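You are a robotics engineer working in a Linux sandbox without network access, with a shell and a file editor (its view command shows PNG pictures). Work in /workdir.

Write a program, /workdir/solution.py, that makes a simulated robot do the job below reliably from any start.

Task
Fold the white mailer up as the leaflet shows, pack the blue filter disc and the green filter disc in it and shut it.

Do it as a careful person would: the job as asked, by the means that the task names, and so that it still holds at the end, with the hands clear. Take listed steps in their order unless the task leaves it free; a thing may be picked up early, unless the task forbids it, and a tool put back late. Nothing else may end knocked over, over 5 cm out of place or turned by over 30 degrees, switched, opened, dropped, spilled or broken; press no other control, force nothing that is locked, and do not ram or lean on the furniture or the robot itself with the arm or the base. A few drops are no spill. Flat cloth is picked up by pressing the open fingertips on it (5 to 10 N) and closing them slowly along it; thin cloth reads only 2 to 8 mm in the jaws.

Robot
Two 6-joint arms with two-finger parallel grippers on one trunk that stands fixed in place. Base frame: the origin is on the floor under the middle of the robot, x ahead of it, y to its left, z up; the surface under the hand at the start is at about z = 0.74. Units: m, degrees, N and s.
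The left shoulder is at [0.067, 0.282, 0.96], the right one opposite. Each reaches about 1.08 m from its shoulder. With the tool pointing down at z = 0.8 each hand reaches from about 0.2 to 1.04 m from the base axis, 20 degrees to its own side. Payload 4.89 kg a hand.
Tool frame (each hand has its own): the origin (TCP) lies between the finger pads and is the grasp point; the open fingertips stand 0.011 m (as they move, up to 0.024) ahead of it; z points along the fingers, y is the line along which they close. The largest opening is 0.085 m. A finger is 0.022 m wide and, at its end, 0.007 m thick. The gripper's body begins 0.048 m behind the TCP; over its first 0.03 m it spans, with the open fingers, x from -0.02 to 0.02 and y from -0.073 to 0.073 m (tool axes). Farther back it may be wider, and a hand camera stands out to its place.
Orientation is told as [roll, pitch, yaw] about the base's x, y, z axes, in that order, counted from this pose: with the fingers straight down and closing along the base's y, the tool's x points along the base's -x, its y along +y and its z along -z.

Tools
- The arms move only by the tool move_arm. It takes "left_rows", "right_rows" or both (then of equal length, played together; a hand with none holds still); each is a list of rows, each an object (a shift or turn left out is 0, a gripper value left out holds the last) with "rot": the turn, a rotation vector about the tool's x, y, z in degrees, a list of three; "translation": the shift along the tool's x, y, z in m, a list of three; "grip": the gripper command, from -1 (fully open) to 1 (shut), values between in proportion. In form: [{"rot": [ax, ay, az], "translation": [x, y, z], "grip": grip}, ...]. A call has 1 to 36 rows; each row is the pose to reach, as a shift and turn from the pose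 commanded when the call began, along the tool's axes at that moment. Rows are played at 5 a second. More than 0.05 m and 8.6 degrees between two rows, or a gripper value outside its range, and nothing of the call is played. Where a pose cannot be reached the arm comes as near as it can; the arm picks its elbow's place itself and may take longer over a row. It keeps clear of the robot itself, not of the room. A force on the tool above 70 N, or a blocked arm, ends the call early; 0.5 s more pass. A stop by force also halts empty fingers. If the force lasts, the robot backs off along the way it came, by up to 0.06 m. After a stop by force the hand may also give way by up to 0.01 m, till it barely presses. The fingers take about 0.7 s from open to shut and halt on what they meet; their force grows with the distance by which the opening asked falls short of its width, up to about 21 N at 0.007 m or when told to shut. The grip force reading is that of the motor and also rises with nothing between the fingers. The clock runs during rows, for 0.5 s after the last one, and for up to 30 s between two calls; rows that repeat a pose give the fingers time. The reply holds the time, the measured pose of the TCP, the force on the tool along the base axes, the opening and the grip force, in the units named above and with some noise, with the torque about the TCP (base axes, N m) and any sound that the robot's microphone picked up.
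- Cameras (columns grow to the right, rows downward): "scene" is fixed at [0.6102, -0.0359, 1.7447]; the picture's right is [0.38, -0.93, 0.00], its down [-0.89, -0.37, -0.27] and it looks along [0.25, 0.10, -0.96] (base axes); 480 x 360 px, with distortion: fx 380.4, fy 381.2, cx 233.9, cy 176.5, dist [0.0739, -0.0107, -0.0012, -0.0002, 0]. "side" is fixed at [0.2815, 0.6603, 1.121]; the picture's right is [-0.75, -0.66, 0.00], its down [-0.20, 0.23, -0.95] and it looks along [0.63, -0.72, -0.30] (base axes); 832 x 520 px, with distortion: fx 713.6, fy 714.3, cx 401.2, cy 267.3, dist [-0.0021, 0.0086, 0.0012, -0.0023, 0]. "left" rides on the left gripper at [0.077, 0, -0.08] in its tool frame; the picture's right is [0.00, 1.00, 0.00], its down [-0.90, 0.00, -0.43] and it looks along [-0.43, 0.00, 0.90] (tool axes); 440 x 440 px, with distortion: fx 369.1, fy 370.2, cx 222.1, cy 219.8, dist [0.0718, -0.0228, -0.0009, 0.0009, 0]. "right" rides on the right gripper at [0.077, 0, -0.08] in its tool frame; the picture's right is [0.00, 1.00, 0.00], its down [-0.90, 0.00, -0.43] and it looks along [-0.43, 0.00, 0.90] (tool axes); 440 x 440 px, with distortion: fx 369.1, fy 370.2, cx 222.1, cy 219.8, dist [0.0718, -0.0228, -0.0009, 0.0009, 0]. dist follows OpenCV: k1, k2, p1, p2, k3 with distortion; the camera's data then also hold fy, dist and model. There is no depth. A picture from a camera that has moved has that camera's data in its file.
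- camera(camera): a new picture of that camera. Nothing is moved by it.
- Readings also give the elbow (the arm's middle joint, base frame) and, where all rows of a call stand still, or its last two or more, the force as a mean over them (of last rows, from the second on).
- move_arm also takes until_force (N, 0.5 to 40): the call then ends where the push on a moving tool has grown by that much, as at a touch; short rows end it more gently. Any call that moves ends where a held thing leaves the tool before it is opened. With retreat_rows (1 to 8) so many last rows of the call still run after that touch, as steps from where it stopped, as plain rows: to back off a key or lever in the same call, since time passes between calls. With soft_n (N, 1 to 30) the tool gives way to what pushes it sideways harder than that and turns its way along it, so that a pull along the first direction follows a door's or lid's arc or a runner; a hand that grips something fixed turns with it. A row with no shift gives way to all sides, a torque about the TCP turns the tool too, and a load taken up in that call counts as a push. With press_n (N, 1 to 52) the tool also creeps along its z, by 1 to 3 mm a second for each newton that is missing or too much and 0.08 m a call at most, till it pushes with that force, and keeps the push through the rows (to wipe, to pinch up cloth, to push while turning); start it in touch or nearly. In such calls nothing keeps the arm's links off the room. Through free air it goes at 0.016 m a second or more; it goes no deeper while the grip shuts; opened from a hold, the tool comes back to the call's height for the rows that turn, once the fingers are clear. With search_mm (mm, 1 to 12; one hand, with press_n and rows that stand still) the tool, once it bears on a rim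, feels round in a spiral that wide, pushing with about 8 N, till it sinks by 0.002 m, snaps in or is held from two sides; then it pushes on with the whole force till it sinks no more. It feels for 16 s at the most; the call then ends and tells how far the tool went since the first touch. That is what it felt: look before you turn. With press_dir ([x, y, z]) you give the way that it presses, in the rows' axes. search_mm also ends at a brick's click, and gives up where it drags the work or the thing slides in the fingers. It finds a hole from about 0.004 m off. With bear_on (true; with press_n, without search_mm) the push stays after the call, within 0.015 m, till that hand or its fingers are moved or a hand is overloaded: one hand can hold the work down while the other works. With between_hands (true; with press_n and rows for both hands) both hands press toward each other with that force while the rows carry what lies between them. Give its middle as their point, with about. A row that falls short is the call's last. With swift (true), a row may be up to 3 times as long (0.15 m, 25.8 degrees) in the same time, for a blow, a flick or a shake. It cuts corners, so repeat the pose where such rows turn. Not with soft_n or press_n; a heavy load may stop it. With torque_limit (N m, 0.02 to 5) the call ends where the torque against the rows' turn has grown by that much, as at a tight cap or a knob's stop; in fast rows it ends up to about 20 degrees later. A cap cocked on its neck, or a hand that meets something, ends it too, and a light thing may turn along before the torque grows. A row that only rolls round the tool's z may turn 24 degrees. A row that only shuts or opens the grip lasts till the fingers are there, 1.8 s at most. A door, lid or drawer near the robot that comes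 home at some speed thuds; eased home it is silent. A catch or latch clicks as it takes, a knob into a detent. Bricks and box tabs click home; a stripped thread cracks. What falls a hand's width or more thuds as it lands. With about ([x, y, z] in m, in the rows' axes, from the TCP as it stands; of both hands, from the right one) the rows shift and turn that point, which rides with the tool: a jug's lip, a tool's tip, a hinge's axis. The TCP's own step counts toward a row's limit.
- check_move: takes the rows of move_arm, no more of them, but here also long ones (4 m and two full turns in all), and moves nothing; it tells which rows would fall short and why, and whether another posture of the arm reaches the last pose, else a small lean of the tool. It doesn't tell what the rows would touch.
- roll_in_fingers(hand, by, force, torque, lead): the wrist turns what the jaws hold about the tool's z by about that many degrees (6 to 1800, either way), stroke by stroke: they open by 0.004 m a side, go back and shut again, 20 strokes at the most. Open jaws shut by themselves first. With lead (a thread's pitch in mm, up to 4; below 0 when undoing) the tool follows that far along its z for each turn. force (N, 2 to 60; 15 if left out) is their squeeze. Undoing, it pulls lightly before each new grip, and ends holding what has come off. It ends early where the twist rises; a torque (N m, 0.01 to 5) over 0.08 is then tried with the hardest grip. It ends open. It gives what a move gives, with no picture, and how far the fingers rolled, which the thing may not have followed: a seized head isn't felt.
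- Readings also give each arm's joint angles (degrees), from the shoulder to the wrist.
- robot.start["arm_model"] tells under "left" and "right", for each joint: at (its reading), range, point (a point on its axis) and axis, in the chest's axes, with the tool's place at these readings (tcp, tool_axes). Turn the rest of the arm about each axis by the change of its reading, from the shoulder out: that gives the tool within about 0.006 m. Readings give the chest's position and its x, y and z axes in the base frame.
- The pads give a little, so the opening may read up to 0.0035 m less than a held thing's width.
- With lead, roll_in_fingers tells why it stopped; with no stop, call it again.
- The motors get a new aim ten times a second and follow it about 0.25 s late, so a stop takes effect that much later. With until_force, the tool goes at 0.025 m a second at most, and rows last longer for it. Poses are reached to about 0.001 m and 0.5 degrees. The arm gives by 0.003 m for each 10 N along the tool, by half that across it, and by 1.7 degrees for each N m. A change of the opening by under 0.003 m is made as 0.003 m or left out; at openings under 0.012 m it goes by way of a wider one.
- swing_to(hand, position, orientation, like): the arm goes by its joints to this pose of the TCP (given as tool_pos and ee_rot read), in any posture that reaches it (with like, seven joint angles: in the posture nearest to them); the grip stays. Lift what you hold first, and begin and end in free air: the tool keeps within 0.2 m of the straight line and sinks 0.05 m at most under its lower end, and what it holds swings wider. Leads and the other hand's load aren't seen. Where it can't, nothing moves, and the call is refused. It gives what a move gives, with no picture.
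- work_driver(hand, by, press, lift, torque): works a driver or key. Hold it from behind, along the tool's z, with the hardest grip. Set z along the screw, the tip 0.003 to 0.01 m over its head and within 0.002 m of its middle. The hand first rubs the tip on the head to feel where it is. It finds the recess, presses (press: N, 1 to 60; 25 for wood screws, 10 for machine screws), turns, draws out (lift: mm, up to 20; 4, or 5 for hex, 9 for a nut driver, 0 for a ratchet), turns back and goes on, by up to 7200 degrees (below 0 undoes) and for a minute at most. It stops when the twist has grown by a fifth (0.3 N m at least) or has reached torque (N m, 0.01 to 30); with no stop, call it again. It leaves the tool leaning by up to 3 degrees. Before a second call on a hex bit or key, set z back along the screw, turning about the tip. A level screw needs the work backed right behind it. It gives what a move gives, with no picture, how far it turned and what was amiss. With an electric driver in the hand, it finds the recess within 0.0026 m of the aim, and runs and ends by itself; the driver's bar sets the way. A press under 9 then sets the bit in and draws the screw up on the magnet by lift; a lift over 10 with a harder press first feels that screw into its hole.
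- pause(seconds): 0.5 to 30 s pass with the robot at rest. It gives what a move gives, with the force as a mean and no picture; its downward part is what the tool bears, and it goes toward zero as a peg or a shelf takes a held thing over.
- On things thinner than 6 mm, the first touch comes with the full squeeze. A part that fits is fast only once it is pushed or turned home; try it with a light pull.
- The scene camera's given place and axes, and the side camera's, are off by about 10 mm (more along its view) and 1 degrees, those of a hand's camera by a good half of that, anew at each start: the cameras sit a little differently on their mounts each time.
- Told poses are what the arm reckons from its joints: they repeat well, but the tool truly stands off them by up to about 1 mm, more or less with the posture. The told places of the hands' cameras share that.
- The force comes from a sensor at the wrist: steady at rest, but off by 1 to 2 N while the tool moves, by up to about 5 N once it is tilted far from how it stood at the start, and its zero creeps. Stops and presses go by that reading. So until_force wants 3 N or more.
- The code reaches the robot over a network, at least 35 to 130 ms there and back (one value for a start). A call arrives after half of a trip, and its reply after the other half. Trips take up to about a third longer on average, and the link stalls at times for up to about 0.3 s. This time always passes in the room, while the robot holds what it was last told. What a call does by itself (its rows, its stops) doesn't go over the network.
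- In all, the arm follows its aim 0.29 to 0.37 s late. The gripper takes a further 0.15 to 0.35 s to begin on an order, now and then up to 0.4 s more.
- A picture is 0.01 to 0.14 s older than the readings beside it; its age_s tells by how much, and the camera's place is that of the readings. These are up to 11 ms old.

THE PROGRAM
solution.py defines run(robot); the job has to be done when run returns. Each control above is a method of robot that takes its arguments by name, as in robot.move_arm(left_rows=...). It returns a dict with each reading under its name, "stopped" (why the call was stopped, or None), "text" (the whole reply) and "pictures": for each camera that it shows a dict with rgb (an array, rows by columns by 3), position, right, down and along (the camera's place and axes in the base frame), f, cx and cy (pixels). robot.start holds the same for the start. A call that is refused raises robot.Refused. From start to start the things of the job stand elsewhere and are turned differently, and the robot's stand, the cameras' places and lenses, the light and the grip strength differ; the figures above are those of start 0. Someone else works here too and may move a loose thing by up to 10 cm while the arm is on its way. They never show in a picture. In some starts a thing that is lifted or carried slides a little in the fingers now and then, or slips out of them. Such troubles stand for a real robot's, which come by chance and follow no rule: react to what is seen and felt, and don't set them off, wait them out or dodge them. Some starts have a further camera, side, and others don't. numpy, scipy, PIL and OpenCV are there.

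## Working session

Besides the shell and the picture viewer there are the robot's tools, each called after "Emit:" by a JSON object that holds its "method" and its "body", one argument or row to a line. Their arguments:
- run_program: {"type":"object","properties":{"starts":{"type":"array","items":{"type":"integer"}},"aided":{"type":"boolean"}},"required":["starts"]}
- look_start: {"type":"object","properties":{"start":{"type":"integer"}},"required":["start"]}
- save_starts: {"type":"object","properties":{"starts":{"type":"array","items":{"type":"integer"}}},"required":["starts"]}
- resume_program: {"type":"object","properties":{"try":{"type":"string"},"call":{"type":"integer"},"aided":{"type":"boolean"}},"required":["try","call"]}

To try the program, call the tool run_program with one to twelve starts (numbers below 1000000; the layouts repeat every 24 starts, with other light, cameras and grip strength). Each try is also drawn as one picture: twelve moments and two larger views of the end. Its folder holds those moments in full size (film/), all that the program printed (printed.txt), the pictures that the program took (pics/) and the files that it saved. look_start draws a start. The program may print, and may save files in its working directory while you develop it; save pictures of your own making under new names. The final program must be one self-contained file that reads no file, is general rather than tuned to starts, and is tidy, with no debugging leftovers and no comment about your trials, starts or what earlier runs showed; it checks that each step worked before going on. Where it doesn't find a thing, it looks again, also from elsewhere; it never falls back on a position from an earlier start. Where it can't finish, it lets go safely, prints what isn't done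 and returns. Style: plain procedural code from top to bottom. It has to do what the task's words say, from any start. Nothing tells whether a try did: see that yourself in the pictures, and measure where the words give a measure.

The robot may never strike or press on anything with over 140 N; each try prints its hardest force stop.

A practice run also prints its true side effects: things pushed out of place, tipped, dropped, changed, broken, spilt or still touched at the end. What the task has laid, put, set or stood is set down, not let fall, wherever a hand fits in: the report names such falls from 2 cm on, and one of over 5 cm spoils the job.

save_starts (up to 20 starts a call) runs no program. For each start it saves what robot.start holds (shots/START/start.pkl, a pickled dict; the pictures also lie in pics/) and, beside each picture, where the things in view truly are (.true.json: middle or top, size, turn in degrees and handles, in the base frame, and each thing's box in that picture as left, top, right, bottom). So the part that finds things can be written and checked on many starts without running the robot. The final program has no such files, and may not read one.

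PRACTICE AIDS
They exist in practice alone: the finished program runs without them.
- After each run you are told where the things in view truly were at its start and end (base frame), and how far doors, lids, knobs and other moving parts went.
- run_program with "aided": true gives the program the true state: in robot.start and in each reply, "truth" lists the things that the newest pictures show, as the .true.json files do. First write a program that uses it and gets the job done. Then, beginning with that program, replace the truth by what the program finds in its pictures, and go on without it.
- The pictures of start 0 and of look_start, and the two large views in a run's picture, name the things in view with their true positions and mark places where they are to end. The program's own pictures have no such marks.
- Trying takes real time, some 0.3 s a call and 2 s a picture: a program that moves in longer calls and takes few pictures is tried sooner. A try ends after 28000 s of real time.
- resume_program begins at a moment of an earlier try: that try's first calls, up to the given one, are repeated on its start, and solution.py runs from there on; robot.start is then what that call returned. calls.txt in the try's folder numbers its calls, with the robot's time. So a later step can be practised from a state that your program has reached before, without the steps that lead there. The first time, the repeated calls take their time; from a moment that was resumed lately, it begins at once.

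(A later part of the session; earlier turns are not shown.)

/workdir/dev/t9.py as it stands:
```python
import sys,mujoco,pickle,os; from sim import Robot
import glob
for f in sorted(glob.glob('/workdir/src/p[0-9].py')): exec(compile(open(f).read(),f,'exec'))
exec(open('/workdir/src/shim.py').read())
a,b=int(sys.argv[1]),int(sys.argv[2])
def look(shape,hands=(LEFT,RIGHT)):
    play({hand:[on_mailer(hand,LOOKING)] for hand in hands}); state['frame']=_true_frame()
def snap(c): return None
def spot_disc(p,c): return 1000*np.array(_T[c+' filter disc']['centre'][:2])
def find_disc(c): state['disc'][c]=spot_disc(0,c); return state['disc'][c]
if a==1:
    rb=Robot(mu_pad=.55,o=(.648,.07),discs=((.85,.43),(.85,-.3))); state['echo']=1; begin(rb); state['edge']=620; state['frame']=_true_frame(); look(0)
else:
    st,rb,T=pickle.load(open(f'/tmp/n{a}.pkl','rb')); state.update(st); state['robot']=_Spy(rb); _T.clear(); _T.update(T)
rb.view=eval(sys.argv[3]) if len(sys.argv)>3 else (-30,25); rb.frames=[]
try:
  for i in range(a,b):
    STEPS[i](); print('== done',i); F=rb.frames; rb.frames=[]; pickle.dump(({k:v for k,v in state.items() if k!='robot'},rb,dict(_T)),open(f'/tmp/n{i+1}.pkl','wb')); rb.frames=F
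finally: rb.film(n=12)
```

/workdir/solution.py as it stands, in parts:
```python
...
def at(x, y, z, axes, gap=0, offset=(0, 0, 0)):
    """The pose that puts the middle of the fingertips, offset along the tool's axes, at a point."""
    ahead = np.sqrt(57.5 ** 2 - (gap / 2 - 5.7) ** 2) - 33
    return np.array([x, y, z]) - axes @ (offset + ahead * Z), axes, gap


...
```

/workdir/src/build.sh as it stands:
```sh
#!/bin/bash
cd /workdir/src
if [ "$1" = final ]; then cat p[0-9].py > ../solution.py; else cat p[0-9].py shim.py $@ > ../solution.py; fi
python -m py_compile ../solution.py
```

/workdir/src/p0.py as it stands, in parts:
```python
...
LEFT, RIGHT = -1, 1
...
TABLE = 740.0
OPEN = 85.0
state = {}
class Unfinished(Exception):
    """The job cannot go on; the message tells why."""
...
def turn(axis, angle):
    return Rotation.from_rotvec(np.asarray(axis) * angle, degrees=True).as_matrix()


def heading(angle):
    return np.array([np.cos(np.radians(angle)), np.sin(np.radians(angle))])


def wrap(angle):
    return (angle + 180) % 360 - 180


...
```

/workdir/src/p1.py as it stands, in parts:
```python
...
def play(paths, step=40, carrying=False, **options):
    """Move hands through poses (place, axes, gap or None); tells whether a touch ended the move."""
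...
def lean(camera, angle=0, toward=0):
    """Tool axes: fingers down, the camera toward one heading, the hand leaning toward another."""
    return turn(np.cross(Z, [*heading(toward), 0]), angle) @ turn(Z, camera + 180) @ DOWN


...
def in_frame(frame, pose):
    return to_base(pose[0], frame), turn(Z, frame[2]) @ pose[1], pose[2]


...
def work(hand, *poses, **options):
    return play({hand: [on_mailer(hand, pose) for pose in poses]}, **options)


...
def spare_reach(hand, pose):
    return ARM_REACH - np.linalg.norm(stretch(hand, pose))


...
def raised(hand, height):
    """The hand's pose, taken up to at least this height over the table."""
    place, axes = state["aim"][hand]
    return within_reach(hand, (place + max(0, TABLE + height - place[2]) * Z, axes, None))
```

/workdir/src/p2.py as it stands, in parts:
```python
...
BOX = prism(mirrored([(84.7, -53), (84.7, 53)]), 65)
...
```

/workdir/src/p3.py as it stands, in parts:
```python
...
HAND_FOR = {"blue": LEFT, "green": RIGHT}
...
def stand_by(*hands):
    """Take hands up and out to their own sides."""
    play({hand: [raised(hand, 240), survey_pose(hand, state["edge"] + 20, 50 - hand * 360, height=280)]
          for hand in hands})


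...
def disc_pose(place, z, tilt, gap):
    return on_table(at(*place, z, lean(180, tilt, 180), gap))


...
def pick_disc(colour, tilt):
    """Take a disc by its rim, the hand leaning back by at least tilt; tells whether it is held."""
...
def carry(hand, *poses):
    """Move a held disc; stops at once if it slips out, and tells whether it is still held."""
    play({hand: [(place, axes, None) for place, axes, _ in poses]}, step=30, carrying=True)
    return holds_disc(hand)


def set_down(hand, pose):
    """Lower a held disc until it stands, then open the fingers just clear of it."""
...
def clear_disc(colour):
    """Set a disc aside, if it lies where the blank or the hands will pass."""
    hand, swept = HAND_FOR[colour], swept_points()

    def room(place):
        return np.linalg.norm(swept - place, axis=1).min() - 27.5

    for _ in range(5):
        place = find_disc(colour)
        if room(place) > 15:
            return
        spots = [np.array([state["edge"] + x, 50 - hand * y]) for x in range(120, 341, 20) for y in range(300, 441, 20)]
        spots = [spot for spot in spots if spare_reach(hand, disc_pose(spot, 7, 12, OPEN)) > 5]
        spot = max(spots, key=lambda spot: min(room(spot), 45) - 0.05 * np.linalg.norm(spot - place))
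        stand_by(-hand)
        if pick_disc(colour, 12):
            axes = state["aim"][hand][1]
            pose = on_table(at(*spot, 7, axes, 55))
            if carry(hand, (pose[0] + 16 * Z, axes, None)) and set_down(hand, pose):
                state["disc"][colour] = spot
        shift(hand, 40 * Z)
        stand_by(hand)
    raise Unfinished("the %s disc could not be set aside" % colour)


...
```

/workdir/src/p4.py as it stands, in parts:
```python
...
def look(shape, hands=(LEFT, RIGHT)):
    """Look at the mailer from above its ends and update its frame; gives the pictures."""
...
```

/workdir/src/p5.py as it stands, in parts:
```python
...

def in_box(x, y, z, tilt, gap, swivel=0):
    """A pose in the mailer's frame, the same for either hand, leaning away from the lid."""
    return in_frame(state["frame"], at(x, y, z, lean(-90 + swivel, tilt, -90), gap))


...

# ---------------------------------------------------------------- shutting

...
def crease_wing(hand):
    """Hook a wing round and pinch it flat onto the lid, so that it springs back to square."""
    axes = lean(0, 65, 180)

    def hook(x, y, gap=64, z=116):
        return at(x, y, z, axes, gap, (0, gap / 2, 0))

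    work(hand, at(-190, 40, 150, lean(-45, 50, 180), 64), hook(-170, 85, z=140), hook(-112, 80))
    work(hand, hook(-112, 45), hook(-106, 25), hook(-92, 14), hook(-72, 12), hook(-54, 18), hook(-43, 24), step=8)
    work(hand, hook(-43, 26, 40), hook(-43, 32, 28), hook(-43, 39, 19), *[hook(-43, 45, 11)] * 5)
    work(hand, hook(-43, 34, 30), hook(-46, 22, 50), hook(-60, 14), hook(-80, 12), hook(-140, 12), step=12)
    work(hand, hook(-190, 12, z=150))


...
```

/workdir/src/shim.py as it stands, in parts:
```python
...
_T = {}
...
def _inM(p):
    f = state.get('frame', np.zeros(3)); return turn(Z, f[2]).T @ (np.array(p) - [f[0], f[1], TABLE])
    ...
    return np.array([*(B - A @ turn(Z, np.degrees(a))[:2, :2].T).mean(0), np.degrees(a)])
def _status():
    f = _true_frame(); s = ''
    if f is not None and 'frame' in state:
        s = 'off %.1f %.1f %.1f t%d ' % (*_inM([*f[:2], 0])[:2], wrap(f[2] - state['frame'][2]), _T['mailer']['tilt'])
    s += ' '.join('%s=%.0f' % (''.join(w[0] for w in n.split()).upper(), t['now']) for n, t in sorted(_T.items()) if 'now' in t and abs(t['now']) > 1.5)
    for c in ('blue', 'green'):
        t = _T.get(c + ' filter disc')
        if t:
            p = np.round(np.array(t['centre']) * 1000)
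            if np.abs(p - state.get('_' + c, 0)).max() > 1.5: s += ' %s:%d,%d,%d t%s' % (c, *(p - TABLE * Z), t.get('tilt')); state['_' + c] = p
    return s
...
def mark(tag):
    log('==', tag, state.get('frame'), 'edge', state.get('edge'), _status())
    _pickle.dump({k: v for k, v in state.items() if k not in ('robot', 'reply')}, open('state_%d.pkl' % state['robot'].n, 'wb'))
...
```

```bash
cd /workdir; python - <<'E'
p=open('src/shim.py').read()
old=p[p.index("    s += ' '.join('%s=%.0f'"):p.index("    for c in ('blue', 'green'):")]
new='''    for n, t in sorted(_T.items()):
        if 'now' in t and (full and abs(t['now']) > 1.5 or abs(t['now'] - _A.get(n, 0)) > 1.9):
            s += ' %s=%.0f' % (''.join(w[0] for w in n.split()).upper(), t['now']); _A[n] = t['now']
'''
p=p.replace(old,new).replace('def _status():','def _status(full=False):').replace('_T = {}','_T = {}; _A = {}').replace("state.get('edge'), _status())","state.get('edge'), _status(True))")
p=p.replace("if np.abs(p - state.get('_' + c, 0)).max() > 1.5: s += ' %s:%d,%d,%d t%s' % (c, *(p - TABLE * Z), t.get('tilt')); state['_' + c] = p",
"if full or np.abs(p - state.get('_' + c, 0)).max() > 1.5: s += ' %s:%d,%d,%d t%s' % (c, *(turn(Z, f[2]).T @ (p - [*f[:2], TABLE]) if f is not None and np.linalg.norm(p[:2] - f[:2]) < 120 else p - TABLE * Z), t.get('tilt')); state['_' + c] = p")
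p=p.replace("s = 'off %.1f %.1f %.1f t%d ' % (*_inM([*f[:2], 0])[:2], wrap(f[2] - state['frame'][2]), _T['mailer']['tilt'])",
"v = np.array([*_inM([*f[:2], 0])[:2], wrap(f[2] - state['frame'][2]), _T['mailer']['tilt']])\n        if full or np.abs(v - _A.get(0, 0)).max() > 0.9: s = 'off %.1f %.1f %.1f t%d' % tuple(v); _A[0] = v")
open('src/shim.py','w').write(p)
E
cat > dev/c1.py <<'E'
import glob,itertools
for f in sorted(glob.glob('/workdir/src/p[0-9].py')): exec(open(f).read())
def alpha(w): return np.arctan2(37,44)-np.arcsin(np.clip((w/2-5.7)/57.49,-1,1))
def solid(prof,hw):
    P=np.array(prof,float); E=np.vstack([np.linspace(a,b,10) for a,b in zip(P,np.roll(P,-1,0))])
    return np.array([(x,y,z) for x in np.linspace(-hw,hw,5) for y,z in E])
def hand(w):
    a=alpha(w); R=turn(X,np.degrees(a)); o=np.array([0,13.2,-77.5]); f=o+R@[0,37,44]; d=np.array([0,30.6,-83.5])
    P=[solid([(y-7.5,z+7) for y,z in ((0,0),(0,37.5),(3.5,37.5),(5.3,37),(6.5,35.8),(7,34),(7.5,0))],11)+f,
       solid(((-5,-4),(-5,7),(0.5,13),(4,13),(22,-3),(22,-10),(16,-11)),13.5)+f,
       solid(((-4,3),(4,-3),(41,41),(33,47)),19.5)@R.T+o, solid(((26,-5),(38,-5),(42,15),(43,43),(33,45)),6)@R.T+d,
       solid(((0,-5),(36,-8),(37,1),(0,5)),11)@R.T+d,solid(((0,-91),(38,-91),(38,-65),(0,-65)),15),
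       np.array([(-58,y,z) for y in (0,8,16) for z in (-70,-90,-110)]),np.array([(37.5*c,37.5*s,z) for c,s in map(heading,range(0,181,15)) for z in (-90,-115,-140)])]
    P=np.vstack(P); return np.vstack([P,P*[1,-1,1]])
BX=[((75,-52,0),(85,52,66)),((-85,-52,0),(-75,52,66)),((-80,-53,0),(80,-50,63)),((-80,50,0),(80,53,66)),((-125,52,66),(125,58,220))]
def clear(P):
    return [np.linalg.norm(np.maximum(0,np.maximum(np.array(a)-P,P-b)),axis=1).min() for a,b in BX]
def cd(P,c): return np.hypot(np.maximum(0,np.linalg.norm(P[:,:2]-c,axis=1)-27.5),np.maximum(0,P[:,2]-21)).min()
if __name__=='__main__':
  H={w:hand(w) for w in (55,61)}
  for z in (10,13):
    res=[]
    for x,y,t,sw in itertools.product((12,15,18,21),(10,13,16),(12,16,20,24,28),(0,-10,-20,-30)):
        c=[]
        for w in H:
            p,A,_=at(x,y,z,lean(-90+sw,t,-90+sw),55); P=H[w]@A.T+p; c.append(clear(P)+[cd(P,(-38,-11))])
        c=np.min(c,0); c=np.r_[c,np.hypot(x+38,y+11)-55,22.5-y]; res.append((c.min(),x,y,t,sw,np.round(c,1)))
    res.sort(key=lambda r:-r[0]); print(z); [print(r) for r in res[:6]]
E
python dev/c1.py
```

```text
10
(np.float64(6.5), 18, 16, 20, -30, array([ 7. , 22.8,  8.5,  7.4,  7.5,  7.7,  7.2,  6.5]))
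(np.float64(5.64950836775607), 18, 16, 24, -30, array([ 8.8, 19.8,  5.6,  7.9, 13.8,  6.4,  7.2,  6.5]))
(np.float64(5.64950836775607), 21, 16, 24, -30, array([ 5.8, 22.6,  5.6,  7.9, 13.8,  7.7,  9.9,  6.5]))
(np.float64(5.37675096212407), 18, 13, 20, -30, array([ 7. , 22.8,  5.5, 10.4, 10.5,  5.4,  5.9,  9.5]))
(np.float64(4.4810894318522045), 15, 16, 20, -30, array([10. , 20. ,  8.5,  7.4,  7.5,  6.3,  4.5,  6.5]))
(np.float64(4.4810894318522045), 15, 16, 24, -30, array([11.8, 17.1,  5.6,  7.9, 13.8,  5.1,  4.5,  6.5]))
13
(np.float64(6.5), 18, 16, 20, -30, array([ 7. , 23.9,  8.5,  7.4,  7.5,  8.7,  7.2,  6.5]))
(np.float64(5.64950836775607), 18, 16, 24, -30, array([ 8.8, 21. ,  5.6,  7.9, 12.9,  7.7,  7.2,  6.5]))
(np.float64(5.64950836775607), 21, 16, 24, -30, array([ 5.8, 23.8,  5.6,  7.9, 12.9,  9.1,  9.9,  6.5]))
(np.float64(5.473554094677354), 18, 13, 20, -30, array([ 7. , 23.9,  5.5, 10.4, 10.5,  6.3,  5.9,  9.5]))
(np.float64(4.780413533436649), 18, 10, 16, -30, array([ 5.3, 26.5,  5.4, 10.4,  7.2,  4.8,  4.8, 12.5]))
(np.float64(4.4810894318522045), 15, 16, 20, -30, array([10. , 21. ,  8.5,  7.4,  7.5,  7.4,  4.5,  6.5]))
```

```bash
cd /workdir; cat > dev/c2.py <<'E'
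exec(open('/workdir/dev/c1.py').read().split("if __name__")[0])
H={w:hand(w) for w in (55,60)}
z=12
def C(x,y,t,sw,other=None):
    c=[]
    for w in H:
        p,A,_=at(x,y,z,lean(-90+sw,t,-90+sw),55); P=H[w]@A.T+p; c.append(clear(P)+([cd(P,other)] if other else []))
    return np.min(c,0)
for x in (20,25,30,35):
  for y in (-12,0,8,16):
    res=[(C(x,y,t,sw).min(),t,sw) for t in (-10,0,5,10,15,20,25,30,35) for sw in range(-60,61,10)]
    res.sort(key=lambda r:-r[0]); print(x,y,[(round(float(a),1),b,c) for a,b,c in res[:3]])
E
python dev/c2.py
```

```text
20 -12 [(0.0, -10, -60), (0.0, -10, -50), (0.0, -10, -40)]
20 0 [(0.6, 10, -30), (0.0, -10, -60), (0.0, -10, -50)]
20 8 [(3.2, 15, -30), (1.9, 25, -20), (0.8, 20, -30)]
20 16 [(5.4, 20, -30), (5.3, 25, -30), (3.4, 30, -20)]
25 -12 [(0.0, -10, -60), (0.0, -10, -50), (0.0, -10, -40)]
25 0 [(0.0, -10, -60), (0.0, -10, -50), (0.0, -10, -40)]
25 8 [(0.4, 20, -30), (0.0, 10, -40), (0.0, -10, -60)]
25 16 [(2.6, 25, -30), (2.0, 30, -30), (0.4, 20, -30)]
30 -12 [(0.0, -10, -60), (0.0, -10, -50), (0.0, -10, -40)]
30 0 [(0.0, -10, -60), (0.0, -10, -50), (0.0, -10, -40)]
30 8 [(0.0, -10, -60), (0.0, -10, -50), (0.0, -10, -40)]
30 16 [(0.4, 25, -40), (0.0, -10, -60), (0.0, -10, -50)]
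35 -12 [(0.0, -10, -60), (0.0, -10, -50), (0.0, -10, -40)]
35 0 [(0.0, -10, -60), (0.0, -10, -50), (0.0, -10, -40)]
35 8 [(0.0, -10, -60), (0.0, -10, -50), (0.0, -10, -40)]
35 16 [(0.0, -10, -60), (0.0, -10, -50), (0.0, -10, -40)]
```

```bash
cd /workdir; python - <<'E'
p=open('src/p5.py').read()
a=p.index('def in_box'); b=p.index('# ---------------------------------------------------------------- shutting')
p=p[:a]+'''PACKING_TILT = 20


def in_box(x, y, z, swivel, gap=55):
    """A pose in the mailer's frame, the same for either hand, leaning away from the lid."""
    back = (z - 10) * np.tan(np.radians(PACKING_TILT)) * heading(swivel - 90) * (z < 100)
    return in_frame(state["frame"], at(x + back[0], y + back[1], z, lean(swivel - 90, PACKING_TILT, swivel - 90), gap))


def pack_disc(colour, x, y, swivel):
    """Set a disc down in the box; the gripper fits in only near its middle."""
    hand = HAND_FOR[colour]
    for _ in range(6):
        stand_by(-hand)
        if pick_disc(colour, PACKING_TILT):
            way = [in_box(hand * 190, 10, 26, 0), in_box(hand * 160, 10, 92, swivel), in_box(x, y, 92, swivel),
                   in_box(x, y, 26, swivel)]
            if carry(hand, *way) and set_down(hand, in_box(x, y, 10, swivel)):
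                play({hand: [in_box(x, y, 34, swivel, 61)]})
                return
        play({hand: [raised(hand, 130)]})
        stand_by(hand)
    raise Unfinished("the %s disc could not be packed" % colour)


def push_disc_aside(hand):
    """Slide the first disc over to make room for the second, but not under the wing or the flap."""
    play({hand: [in_box(0, 12, 34, 0, 30), *[in_box(0, 12, 34, 0, 0)] * 2,
                 in_box(30, 24, 30, 27, 0), in_box(30, 24, 12, 27, 0)]}, step=15)
    play({hand: [in_box(-5, 6.5, 12, 27, 0)]}, step=5)
    play({hand: [in_box(1, 9, 14, 27, 0), in_box(1, 9, 99, 27, 0)]}, step=25)


def pack():
    pack_disc("blue", -6, 6, 0)
    push_disc_aside(LEFT)
    look(BOX)
    pack_disc("green", 19, 15, -30)
    play({RIGHT: [in_box(19, 15, 99, -30, 61)]}, step=25)
    look(BOX)


'''+p[b:]
p=p.replace('''    work(hand, hook(-190, 12, z=150))
''','''    work(hand, hook(-170, 12, z=135), at(-190, 0, 160, lean(-80, 30, 180), 64))
''')
open('src/p5.py','w').write(p)
p=open('src/p3.py').read()
p=p.replace('''        if room(place) > 15:
            return''','''        if room(place) > 15 and spare_reach(hand, disc_pose(place, 7, PACKING_TILT, OPEN)) > 8:
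            return''')
open('src/p3.py','w').write(p)
E
cat > dev/c3.py <<'E'
exec(open('/workdir/dev/c1.py').read().split("if __name__")[0])
state['frame']=np.zeros(3)
for a in [(-6,6,10,0,61),(-6,12,10,0,61),(-6,12,10,10,61),(-6,10,10,15,61),(-6,12,34,0,61),(0,12,34,0,30),(30,24,30,27,0),(30,24,12,27,0),(-5,6.5,12,27,0),(1,9,14,27,0),(19,15,10,-30,61),(19,15,26,-30,61),(19,15,50,-30,61)]:
    p,A,w=in_box(*a); P=hand(w)@A.T+p-TABLE*Z; print(a,np.round(clear(P),1),round(cd(P,(-36,-9)),1))
E
python dev/c3.py
```

```text
(-6, 6, 10, 0, 61) [16.5  4.9 15.  33.7 21.9] 0.0
(-6, 12, 10, 0, 61) [16.5  4.9 20.6 27.7 15.9] 0.0
(-6, 12, 10, 10, 61) [12.7  9.2 16.1 21.8 13.5] 0.0
(-6, 10, 10, 15, 61) [11.6 11.6 12.4 20.9 14.6] 0.0
(-6, 12, 34, 0, 61) [22.5 12.1 20.6 36.4 24.6] 9.2
(0, 12, 34, 0, 30) [31.2 31.2 20.6 36.4 26.3] 9.2
(30, 24, 30, 27, 0) [ 4.6 77.8 29.1 20.8  7.4] 41.7
(30, 24, 12, 27, 0) [ 0.  67.4 25.3 15.   1.5] 39.2
(-5, 6.5, 12, 27, 0) [22.  35.8 12.5 32.5 19. ] 0.2
(1, 9, 14, 27, 0) [18.6 42.4 15.2 30.7 17.2] 6.7
(19, 15, 10, -30, 61) [ 5.8 23.5  7.9  8.1  8.1] 5.0
(19, 15, 26, -30, 61) [12.7 24.3  5.8 13.1 13.2] 4.8
(19, 15, 50, -30, 61) [26.2 31.5 16.3 20.7 20.7] 25.2
```

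```bash
cd /workdir; cat > dev/c3.py <<'E'
exec(open('/workdir/dev/c1.py').read().split("if __name__")[0])
state['frame']=np.zeros(3)
for a in [(-10,4,10,10,61),(-10,8,10,10,61),(-9,8,10,14,61),(-10,10,10,16,61),(-8,6,10,10,61)]:
    p,A,w=in_box(*a); P=hand(w)@A.T+p-TABLE*Z; print(a,np.round(clear(P),1),round(cd(P,(-36,-9)),1))
H=hand(0); res=[]
for cam,t,tw in itertools.product((-70,-65,-60),(16,20,24,28),(-70,-80,-90,-100,-110)):
    c=[]
    for x,y in((25,26),(-6,8.5)):
        p,A,w=at(x,y,12,lean(cam,t,tw),0); P=H@A.T+p; c.append(clear(P)+([cd(P,(-9,7))] if x>0 else [99]))
    res.append((np.min(np.array(c)[:,:5]),cam,t,tw,np.round(c,1).tolist()))
res.sort(key=lambda r:-r[0]); [print(r) for r in res[:6]]
E
python dev/c3.py
```

```text
(-10, 4, 10, 10, 61) [16.6  5.3  8.5 29.8 21.5] 0.0
(-10, 8, 10, 10, 61) [16.6  5.3 12.4 25.8 17.5] 0.0
(-9, 8, 10, 14, 61) [14.7  8.1 10.8 23.5 16.7] 0.0
(-10, 10, 10, 16, 61) [15.3  8.2 12.  20.4 14.4] 0.0
(-8, 6, 10, 10, 61) [14.7  7.2 10.5 27.8 19.5] 0.0
(np.float64(9.191237994669082), -70, 24, -90, [[9.2, 44.1, 19.4, 13.1, 9.5, 2.5], [34.0, 18.1, 9.2, 30.6, 27.0, 99.0]])
(np.float64(7.352025282874884), -70, 24, -100, [[14.6, 36.9, 18.1, 13.1, 8.7, 1.8], [40.5, 11.7, 7.4, 30.6, 26.2, 99.0]])
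(np.float64(5.5262901430936155), -65, 24, -80, [[5.5, 51.6, 17.5, 13.0, 9.5, 3.2], [29.2, 24.7, 7.2, 30.5, 27.0, 99.0]])
(np.float64(5.413855276685915), -65, 24, -90, [[10.8, 44.2, 15.3, 13.1, 10.1, 2.5], [36.0, 18.0, 5.4, 30.6, 27.6, 99.0]])
(np.float64(4.956335214762526), -70, 24, -110, [[19.9, 30.3, 17.8, 13.0, 6.5, 1.1], [46.6, 5.8, 5.0, 30.5, 24.0, 99.0]])
(np.float64(4.146666986826161), -65, 24, -100, [[16.2, 37.2, 13.9, 13.0, 9.2, 1.9], [42.4, 11.5, 4.1, 30.5, 26.7, 99.0]])
```

```bash
cd /workdir; python - <<'E'
p=open('src/p5.py').read()
a=p.index('    play({hand: [in_box(0, 12, 34, 0, 30)'); b=p.index('def pack():')
p=p[:a]+'''    def pusher(x, y, z):
        return in_frame(state["frame"], at(x, y, z, lean(-67, 24, -93)))

    play({hand: [(*in_box(-4, 14, 34, 14)[:2], gap) for gap in (30, 0, 0)] + [pusher(27, 20, 30), pusher(27, 27, 12)]},
         step=15)
    play({hand: [pusher(-4, 8, 12)]}, step=5)
    play({hand: [pusher(2, 11, 14), pusher(2, -22, 100)]}, step=25)


'''+p[b:]
p=p.replace('pack_disc("blue", -6, 6, 0)','pack_disc("blue", -9, 8, 14)')
open('src/p5.py','w').write(p)
E
cd dev; python t9.py 8 11 > /tmp/o.txt 2>&1; cut -c1-200 /tmp/o.txt | grep -v "pick_disc\|stand_by\|crease_"
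```

```text
8 carry:122 t223 L[-8 2 26] F[-0 0 -0] w54.8 |  blue:-7,1,29 tNone  
9 set_down:129 t224 L[-9 7 9] F[0 -1 5] w54.9 |  blue:-8,6,12 tNone  
10 set_down:133 t225 L[-9 8 9] F[0 -1 3] w54.9 |   
11 set_down:134 t226 L[-9 8 9] F[-0 0 -0] w61.1 |   
12 pack_disc:21 t227 L[-7 -0 34] F[0 -0 0] w61.1 |   
13 push_disc_aside:33 t229 L[27 27 12] F[0 0 -0] w-0.0 |   
14 push_disc_aside:35 t231 L[-4 8 12] F[0 0 0] w-0.0 |  blue:-37,-5,12 tNone  
15 push_disc_aside:36 t232 L[2 -22 100] F[-0 -0 0] w-0.0 |   
16 look:7 t235 L[-160 -10 175] F[-0 0 0] w-0.0 R[160 -10 175] F[-0 0 -0] w-0.0 |   
24 carry:122 t251 R[16 10 26] F[0 0 -0] w54.8 |  green:16,9,28 tNone  
25 set_down:129 t252 R[19 14 9] F[-1 -1 5] w54.9 |  green:18,14,12 tNone  
26 set_down:133 t253 R[19 15 9] F[-0 -1 2] w54.9 |   
27 set_down:134 t254 R[19 15 9] F[0 0 -0] w61.1 |   
28 pack_disc:21 t255 R[15 7 34] F[-0 -0 0] w61.1 |   
29 pack:44 t256 R[3 -13 99] F[-0 -0 0] w61.1 |   
30 look:7 t259 L[-160 -10 175] F[0 0 -0] w-0.0 R[160 -10 175] F[0 0 0] w-0.0 |   
== done 8
31 pinch_side_wall:53 t262 L[-80 -55 100] F[0 0 -0] w36.1 |   
32 pinch_side_wall:54 t264 L[-80 1 43] F[0 0 -0] w36.1 |   
33 pinch_side_wall:55 t265 L[-80 1 44] F[0 0 -0] w9.5 |   
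34 pinch_side_wall:57 t265 L[-80 1 43] F[0 2 9] w9.5 |   
40 unpinch_side_wall:62 t283 L[-80 1 44] F[-0 0 -1] w9.5 | off -0.1 -0.4 -0.1 t1 blue:-37,-5,14 tNone  
41 unpinch_side_wall:63 t283 L[-80 1 44] F[0 -0 0] w20.1 | off -0.4 -0.5 -0.2 t0 blue:-37,-5,12 tNone  
42 unpinch_side_wall:64 t286 L[-190 -90 140] F[-0 -0 0] w20.0 |   
43 look:7 t289 L[-160 -10 175] F[0 0 0] w-0.0 R[160 -10 175] F[-0 -0 0] w-0.0 |   
== done 9
44 pinch_side_wall:53 t292 R[80 -55 100] F[-0 0 -0] w36.1 |   
45 pinch_side_wall:54 t294 R[80 1 43] F[-0 0 -0] w36.1 |   
46 pinch_side_wall:55 t294 R[80 1 44] F[-0 0 -0] w9.5 |   
47 pinch_side_wall:57 t295 R[80 1 43] F[-0 2 8] w9.5 |   
60 shut_lid:121 t329 L[-10 66 197] F[0 0 -0] w39.4 |   
61 shut_lid:123 t330 L[-10 54 163] F[-0 -0 2] w39.6 |  BW=85 L=4 TF=76  
62 shut_lid:124 t333 L[-10 9 126] F[-0 1 5] w40.5 |  BW=87 L=30 TF=112  {'right_lid_wing/rightinna': 2.7}
63 unpinch_side_wall:62 t333 R[80 1 42] F[2 -1 -6] w9.5 | off 0.6 -0.3 0.1 t1  {'right_lid_wing/rightinna': 4.1}
64 unpinch_side_wall:63 t334 R[80 1 44] F[0 -1 -1] w20.0 | off 0.5 1.0 0.8 t0 L=28 RLW=96  {'right_lid_wing/rightinna': 1.7}
65 unpinch_side_wall:64 t336 R[190 -90 140] F[0 -0 0] w20.0 |  BW=89 RLW=91  
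66 shut_lid:126 t341 L[-10 -22 79] F[-0 -1 2] w40.8 | off -0.0 2.8 0.1 t0 BW=92 L=68 blue:-37,-5,12 tNone green:18,14,12 tNone  
67 shut_lid:127 t344 L[-10 -35 69] F[-0 0 3] w39.4 | off -0.1 -2.8 0.1 t0 FW=83 L=92 TF=88 blue:-37,-5,12 tNone green:18,13,12 tNone  
68 shut_lid:128 t345 L[-10 -35 98] F[-0 0 0] w39.4 |   
69 shut_lid:129 t346 L[-10 -35 158] F[0 0 0] w39.4 |   
70 look:7 t349 L[-160 -10 175] F[-0 0 0] w-0.0 R[160 -10 175] F[-0 0 0] w-0.0 |   
== done 10
```

```bash
cd /workdir; src/build.sh; wc -l solution.py
```

```text
1095 solution.py
```

Emit:
{"method": "run_program", "body": {
  "starts": [0,14,20,12],
  "aided": true
}}

```text
start 0: the program ran to its end; ended at 500 s after 258 calls; force stops 0; side effects: none; picture: runs/031_start0/film.png
truly, at the start (base frame, m): white mailer middle [0.761, 0.049, 0.741], turned -128.0 degrees; blue filter disc middle [0.798, 0.322, 0.749], turned -18.0 degrees; white mailer inside top [0.764, 0.046, 0.743], turned -128.0 degrees; green filter disc middle [0.983, -0.28, 0.749], turned -164.0 degrees; white mailer left front ear middle [0.759, 0.18, 0.741], turned to -0.0 degrees (shut 90.0, open 0.0); white mailer front wall middle [0.695, 0.099, 0.741], turned to 0.0 degrees (shut 90.0, open 0.0); white mailer right inner wall middle [0.648, -0.096, 0.741], turned to -0.0 degrees (shut 90.0, open 0.0); white mailer right wall top middle [0.669, -0.07, 0.741], turned to -0.0 degrees (shut 90.0, open 0.0); white mailer left wall top middle [0.853, 0.167, 0.741], turned to -0.0 degrees (shut 90.0, open 0.0); white mailer left outer wall middle [0.831, 0.14, 0.741], turned to -0.0 degrees (shut 90.0, open 0.0); white mailer left inner wall middle [0.873, 0.194, 0.741], turned to -0.0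 degrees (shut 90.0, open 0.0); white mailer right back ear middle [0.763, -0.082, 0.741], turned to 0.0 degrees (shut 90.0, open 0.0); white mailer right outer wall middle [0.69, -0.042, 0.741], turned to -0.0 degrees (shut 90.0, open 0.0); white mailer right lid wing middle [0.833, -0.127, 0.741], turned to 0.0 degrees (shut 90.0, open 0.0); white mailer right front ear middle [0.634, 0.018, 0.741], turned to -0.0 degrees (shut 90.0, open 0.0); white mailer left back ear middle [0.888, 0.08, 0.741], turned to 0.0 degrees (shut 90.0, open 0.0)
truly, at the end (base frame, m): white mailer middle [0.666, 0.124, 0.741], turned -92.0 degrees; blue filter disc middle [0.677, 0.168, 0.752], turned -39.0 degrees; white mailer inside top [0.67, 0.124, 0.743], turned -92.0 degrees; green filter disc middle [0.681, 0.104, 0.752], turned 162.0 degrees; white mailer left wall top middle [0.668, 0.204, 0.805], turned to 84.0 degrees (shut 90.0, open 0.0); white mailer right wall top middle [0.663, 0.044, 0.805], turned to 84.0 degrees (shut 90.0, open 0.0); white mailer left lid wing middle [0.67, 0.196, 0.779], turned to 89.1 degrees (shut 90.0, open 0.0); white mailer left outer wall middle [0.669, 0.208, 0.773], turned to 89.6 degrees (shut 90.0, open 0.0); white mailer right lid wing middle [0.665, 0.052, 0.779], turned to 89.2 degrees (shut 90.0, open 0.0); white mailer right outer wall middle [0.663, 0.041, 0.773], turned to 89.6 degrees (shut 90.0, open 0.0); white mailer left inner wall middle [0.668, 0.2, 0.775], turned to 95.3 degrees (shut 90.0, open 0.0); white mailer right inner wall middle [0.663, 0.048, 0.775], turned to 95.3 degrees (shut 90.0, open 0.0); white mailer left front ear middle [0.639, 0.205, 0.772], turned to 89.4 degrees (shut 90.0, open 0.0); white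 mailer left back ear middle [0.697, 0.203, 0.771], turned to 89.5 degrees (shut 90.0, open 0.0); white mailer right front ear middle [0.634, 0.045, 0.772], turned to 89.4 degrees (shut 90.0, open 0.0); white mailer right back ear middle [0.691, 0.043, 0.771], turned to 89.5 degrees (shut 90.0, open 0.0)
truly, parts that move: white mailer left front ear turns from 90 (shut) to 0 (open) degrees: -0 at the start, -77.5 to 169.5 on the way, 89.4 at the end; white mailer front wall turns from 90 (shut) to 0 (open) degrees: 0 at the start, -0.9 to 163 on the way, 89.2 at the end; white mailer right inner wall turns from 90 (shut) to 0 (open) degrees: -0 at the start, -0 to 110.5 on the way, 95.3 at the end; white mailer right wall top turns from 90 (shut) to 0 (open) degrees: -0 at the start, -1.1 to 97.7 on the way, 84 at the end; white mailer left wall top turns from 90 (shut) to 0 (open) degrees: -0 at the start, -0 to 99.4 on the way, 84 at the end; white mailer left outer wall turns from 90 (shut) to 0 (open) degrees: -0 at the start, -0 to 90.4 on the way, 89.6 at the end; white mailer left inner wall turns from 90 (shut) to 0 (open) degrees: -0 at the start, -0 to 110.1 on the way, 95.3 at the end; white mailer right back ear turns from 90 (shut) to 0 (open) degrees: 0 at the start, -78.5 to 159.8 on the way, 89.5 at the end

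start 14: the program ran to its end; ended at 315 s after 168 calls; force stops 0; side effects: return box right side is still touched; return box right inner is still touched; picture: runs/031_start14/film.png
truly, at the start (base frame, m): white mailer middle [0.851, -0.139, 0.741], turned 95.0 degrees; blue filter disc middle [0.676, 0.078, 0.749], turned 97.0 degrees; white mailer inside top [0.847, -0.139, 0.743], turned 95.0 degrees; green filter disc middle [0.667, -0.366, 0.749], turned -50.0 degrees; white mailer left lid wing middle [0.696, -0.247, 0.741], turned to 0.0 degrees (shut 90.0, open 0.0); white mailer tuck flap middle [0.61, -0.159, 0.741], turned to -0.0 degrees (shut 90.0, open 0.0); white mailer lid middle [0.687, -0.153, 0.741], turned to -0.0 degrees (shut 90.0, open 0.0); white mailer left back ear middle [0.779, -0.248, 0.741], turned to 0.0 degrees (shut 90.0, open 0.0); white mailer back wall middle [0.768, -0.146, 0.741], turned to -0.0 degrees (shut 90.0, open 0.0); white mailer right lid wing middle [0.679, -0.058, 0.741], turned to 0.0 degrees (shut 90.0, open 0.0); white mailer left wall top middle [0.864, -0.288, 0.741], turned to -0.0 degrees (shut 90.0, open 0.0); white mailer left outer wall middle [0.861, -0.253, 0.741], turned to -0.0 degrees (shut 90.0, open 0.0); white mailer left inner wall middle [0.867, -0.322, 0.741], turned to -0.0 degrees (shut 90.0, open 0.0); white mailer right back ear middle [0.761, -0.043, 0.741], turned to 0.0 degrees (shut 90.0, open 0.0)
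truly, at the end (base frame, m): white mailer middle [0.59, 0.07, 0.742], turned -90.0 degrees; blue filter disc middle [0.69, 0.41, 0.749], turned 97.0 degrees; white mailer inside top [0.594, 0.07, 0.743], turned -90.0 degrees; green filter disc middle [0.667, -0.366, 0.749], turned -50.0 degrees; white mailer right inner wall middle [0.59, -0.007, 0.775], turned to 97.7 degrees (shut 90.0, open 0.0); white mailer right outer wall middle [0.59, -0.013, 0.773], turned to 89.7 degrees (shut 90.0, open 0.0); white mailer right wall top middle [0.59, -0.01, 0.805], turned to 82.7 degrees (shut 90.0, open 0.0); white mailer right front ear middle [0.562, -0.01, 0.772], turned to 89.5 degrees (shut 90.0, open 0.0); white mailer right back ear middle [0.62, -0.01, 0.772], turned to 89.5 degrees (shut 90.0, open 0.0); white mailer right lid wing middle [0.645, -0.025, 0.854], turned to 0.0 degrees (shut 90.0, open 0.0); white mailer front wall middle [0.539, 0.07, 0.773], turned to 90.2 degrees (shut 90.0, open 0.0); white mailer back wall middle [0.643, 0.07, 0.773], turned to 88.6 degrees (shut 90.0, open 0.0); white mailer lid middle [0.644, 0.07, 0.854], turned to 0.5 degrees (shut 90.0, open 0.0); white mailer left inner wall middle [0.59, 0.254, 0.743], turned to 0.0 degrees (shut 90.0, open 0.0); white mailer left wall top middle [0.59, 0.22, 0.743], turned to 0.1 degrees (shut 90.0, open 0.0); white mailer left front ear middle [0.561, 0.151, 0.772], turned to 87.1 degrees (shut 90.0, open 0.0)
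truly, parts that move: white mailer left lid wing turns from 90 (shut) to 0 (open) degrees: 0 at the start, 0 to 0.2 on the way, 0.1 at the end; white mailer tuck flap turns from 90 (shut) to 0 (open) degrees: -0 at the start, -0 to 2.9 on the way, 1.2 at the end; white mailer lid turns from 90 (shut) to 0 (open) degrees: -0 at the start, -0.1 to 10.5 on the way, 0.5 at the end; white mailer left back ear turns from 90 (shut) to 0 (open) degrees: 0 at the start, -76.5 to 163.5 on the way, 85.4 at the end; white mailer back wall turns from 90 (shut) to 0 (open) degrees: -0 at the start, -0.9 to 162.2 on the way, 88.6 at the end; white mailer right lid wing turns from 90 (shut) to 0 (open) degrees: 0 at the start, 0 to 0.1 on the way, 0 at the end; white mailer left wall top turns from 90 (shut) to 0 (open) degrees: -0 at the start, -0 to 0.1 on the way, 0.1 at the end; white mailer left outer wall turns from 90 (shut) to 0 (open) degrees: -0 at the start, -0.1 to 0.9 on the way, 0.8 at the end
^^^^
  File "solution.py", line 154, in work
    return play({hand: [on_mailer(hand, pose) for pose in poses]}, **options)
  File "solution.py", line 122, in play
    need(not short, "a hand could not reach its place")
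    ~~~~^^^^^^^^^^^^^^^^^^^^^^^^^^^^^^^^^^^^^^^^^^^^^^^
  File "solution.py", line 29, in need
    raise Unfinished(trouble)
<run_path>.Unfinished: a hand could not reach its place

start 20: the program ran to its end; ended at 505 s after 259 calls; force stops 0; side effects: return box flap is still touched; return box right side is still touched; return box right inner is still touched; picture: runs/031_start20/film.png
truly, at the start (base frame, m): white mailer middle [0.87, -0.033, 0.741], turned 80.0 degrees; blue filter disc middle [0.878, 0.249, 0.749], turned -180.0 degrees; white mailer inside top [0.866, -0.032, 0.743], turned 80.0 degrees; green filter disc middle [0.967, -0.303, 0.749], turned -60.0 degrees; white mailer right lid wing middle [0.726, 0.09, 0.741], turned to 0.0 degrees (shut 90.0, open 0.0); white mailer left lid wing middle [0.691, -0.097, 0.741], turned to 0.0 degrees (shut 90.0, open 0.0); white mailer left inner wall middle [0.836, -0.214, 0.741], turned to -0.0 degrees (shut 90.0, open 0.0); white mailer left back ear middle [0.771, -0.119, 0.741], turned to 0.0 degrees (shut 90.0, open 0.0); white mailer left wall top middle [0.843, -0.181, 0.741], turned to -0.0 degrees (shut 90.0, open 0.0); white mailer right back ear middle [0.808, 0.082, 0.741], turned to 0.0 degrees (shut 90.0, open 0.0); white mailer left outer wall middle [0.849, -0.146, 0.741], turned to -0.0 degrees (shut 90.0, open 0.0); white mailer right inner wall middle [0.903, 0.148, 0.741], turned to -0.0 degrees (shut 90.0, open 0.0); white mailer tuck flap middle [0.632, 0.011, 0.741], turned to -0.0 degrees (shut 90.0, open 0.0); white mailer right wall top middle [0.897, 0.114, 0.741], turned to -0.0 degrees (shut 90.0, open 0.0); white mailer lid middle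 [0.708, -0.003, 0.741], turned to -0.0 degrees (shut 90.0, open 0.0); white mailer right outer wall middle [0.891, 0.08, 0.741], turned to -0.0 degrees (shut 90.0, open 0.0)
truly, at the end (base frame, m): white mailer middle [0.727, 0.117, 0.741], turned -90.0 degrees; blue filter disc middle [0.728, 0.16, 0.752], turned 179.0 degrees; white mailer inside top [0.731, 0.117, 0.743], turned -90.0 degrees; green filter disc middle [0.743, 0.101, 0.752], turned -89.0 degrees; white mailer right wall top middle [0.727, 0.038, 0.805], turned to 82.4 degrees (shut 90.0, open 0.0); white mailer right inner wall middle [0.727, 0.041, 0.775], turned to 98.0 degrees (shut 90.0, open 0.0); white mailer right outer wall middle [0.727, 0.034, 0.773], turned to 90.0 degrees (shut 90.0, open 0.0); white mailer right front ear middle [0.698, 0.038, 0.772], turned to 89.6 degrees (shut 90.0, open 0.0); white mailer tuck flap middle [0.752, 0.117, 0.915], turned to 65.2 degrees (shut 90.0, open 0.0); white mailer right back ear middle [0.756, 0.037, 0.772], turned to 89.6 degrees (shut 90.0, open 0.0); white mailer right lid wing middle [0.755, 0.045, 0.854], turned to 90.0 degrees (shut 90.0, open 0.0); white mailer lid middle [0.778, 0.117, 0.854], turned to 1.5 degrees (shut 90.0, open 0.0); white mailer front wall middle [0.675, 0.118, 0.773], turned to 89.9 degrees (shut 90.0, open 0.0); white mailer left lid wing middle [0.756, 0.189, 0.854], turned to 90.6 degrees (shut 90.0, open 0.0); white mailer back wall middle [0.779, 0.117, 0.773], turned to 89.4 degrees (shut 90.0, open 0.0); white mailer left wall top middle [0.727, 0.198, 0.805], turned to 81.4 degrees (shut 90.0, open 0.0)
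truly, parts that move: white mailer right lid wing turns from 90 (shut) to 0 (open) degrees: 0 at the start, 0 to 166.5 on the way, 90 at the end; white mailer left lid wing turns from 90 (shut) to 0 (open) degrees: 0 at the start, -13.8 to 167.9 on the way, 90.6 at the end; white mailer left inner wall turns from 90 (shut) to 0 (open) degrees: -0 at the start, -0 to 109.3 on the way, 97.8 at the end; white mailer left back ear turns from 90 (shut) to 0 (open) degrees: 0 at the start, -76.2 to 163.5 on the way, 89.4 at the end; white mailer left wall top turns from 90 (shut) to 0 (open) degrees: -0 at the start, -0 to 99.6 on the way, 81.4 at the end; white mailer right back ear turns from 90 (shut) to 0 (open) degrees: 0 at the start, -77.4 to 164.6 on the way, 89.6 at the end; white mailer left outer wall turns from 90 (shut) to 0 (open) degrees: -0 at the start, -1 to 90.4 on the way, 89.6 at the end; white mailer right inner wall turns from 90 (shut) to 0 (open) degrees: -0 at the start, -0 to 110.9 on the way, 98 at the end
^^^^
  File "solution.py", line 154, in work
    return play({hand: [on_mailer(hand, pose) for pose in poses]}, **options)
  File "solution.py", line 122, in play
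    need(not short, "a hand could not reach its place")
    ~~~~^^^^^^^^^^^^^^^^^^^^^^^^^^^^^^^^^^^^^^^^^^^^^^^
  File "solution.py", line 29, in need
    raise Unfinished(trouble)
<run_path>.Unfinished: a hand could not reach its place

start 12: the program ran to its end; ended at 499 s after 254 calls; force stops 0; side effects: none; picture: runs/031_start12/film.png
truly, at the start (base frame, m): white mailer middle [0.757, -0.16, 0.741], turned -48.0 degrees; blue filter disc middle [0.806, 0.147, 0.749], turned 133.0 degrees; white mailer inside top [0.76, -0.157, 0.743], turned -48.0 degrees; green filter disc middle [0.978, -0.349, 0.749], turned 40.0 degrees; white mailer left inner wall middle [0.633, -0.024, 0.741], turned to -0.0 degrees (shut 90.0, open 0.0); white mailer left wall top middle [0.656, -0.049, 0.741], turned to -0.0 degrees (shut 90.0, open 0.0); white mailer left outer wall middle [0.68, -0.075, 0.741], turned to -0.0 degrees (shut 90.0, open 0.0); white mailer front wall middle [0.696, -0.216, 0.741], turned to 0.0 degrees (shut 90.0, open 0.0); white mailer left back ear middle [0.748, -0.029, 0.741], turned to 0.0 degrees (shut 90.0, open 0.0); white mailer right front ear middle [0.765, -0.291, 0.741], turned to -0.0 degrees (shut 90.0, open 0.0); white mailer left front ear middle [0.628, -0.139, 0.741], turned to -0.0 degrees (shut 90.0, open 0.0); white mailer left lid wing middle [0.815, 0.021, 0.741], turned to 0.0 degrees (shut 90.0, open 0.0); white mailer right outer wall middle [0.834, -0.245, 0.741], turned to -0.0 degrees (shut 90.0, open 0.0); white mailer right wall top middle [0.858, -0.271, 0.741], turned to -0.0 degrees (shut 90.0, open 0.0); white mailer back wall middle [0.818, -0.104, 0.741], turned to -0.0 degrees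 (shut 90.0, open 0.0)
truly, at the end (base frame, m): white mailer middle [0.671, 0.12, 0.741], turned -89.0 degrees; blue filter disc middle [0.674, 0.164, 0.752], turned 117.0 degrees; white mailer inside top [0.675, 0.12, 0.743], turned -89.0 degrees; green filter disc middle [0.692, 0.099, 0.752], turned 7.0 degrees; white mailer right wall top middle [0.672, 0.04, 0.805], turned to 84.5 degrees (shut 90.0, open 0.0); white mailer left wall top middle [0.67, 0.2, 0.805], turned to 83.6 degrees (shut 90.0, open 0.0); white mailer right lid wing middle [0.673, 0.049, 0.78], turned to 91.4 degrees (shut 90.0, open 0.0); white mailer right outer wall middle [0.672, 0.037, 0.773], turned to 89.6 degrees (shut 90.0, open 0.0); white mailer left lid wing middle [0.671, 0.193, 0.78], turned to 89.0 degrees (shut 90.0, open 0.0); white mailer left outer wall middle [0.67, 0.204, 0.773], turned to 89.6 degrees (shut 90.0, open 0.0); white mailer right inner wall middle [0.672, 0.044, 0.775], turned to 94.8 degrees (shut 90.0, open 0.0); white mailer left inner wall middle [0.67, 0.197, 0.775], turned to 95.7 degrees (shut 90.0, open 0.0); white mailer right front ear middle [0.643, 0.04, 0.772], turned to 89.4 degrees (shut 90.0, open 0.0); white mailer left front ear middle [0.641, 0.2, 0.772], turned to 89.4 degrees (shut 90.0, open 0.0); white mailer right back ear middle [0.701, 0.041, 0.771], turned to 89.5 degrees (shut 90.0, open 0.0); white mailer left back ear middle [0.698, 0.201, 0.771], turned to 89.5 degrees (shut 90.0, open 0.0)
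truly, parts that move: white mailer left inner wall turns from 90 (shut) to 0 (open) degrees: -0 at the start, -0 to 109.1 on the way, 95.7 at the end; white mailer left wall top turns from 90 (shut) to 0 (open) degrees: -0 at the start, -0 to 99.5 on the way, 83.6 at the end; white mailer left outer wall turns from 90 (shut) to 0 (open) degrees: -0 at the start, -0 to 90.3 on the way, 89.6 at the end; white mailer front wall turns from 90 (shut) to 0 (open) degrees: 0 at the start, -0.7 to 163 on the way, 89.2 at the end; white mailer left back ear turns from 90 (shut) to 0 (open) degrees: 0 at the start, -73.5 to 161.3 on the way, 89.5 at the end; white mailer right front ear turns from 90 (shut) to 0 (open) degrees: -0 at the start, -75.5 to 168.4 on the way, 89.4 at the end; white mailer left front ear turns from 90 (shut) to 0 (open) degrees: -0 at the start, -75.5 to 167.7 on the way, 89.4 at the end; white mailer left lid wing turns from 90 (shut) to 0 (open) degrees: 0 at the start, -12.6 to 165.5 on the way, 89 at the end
```

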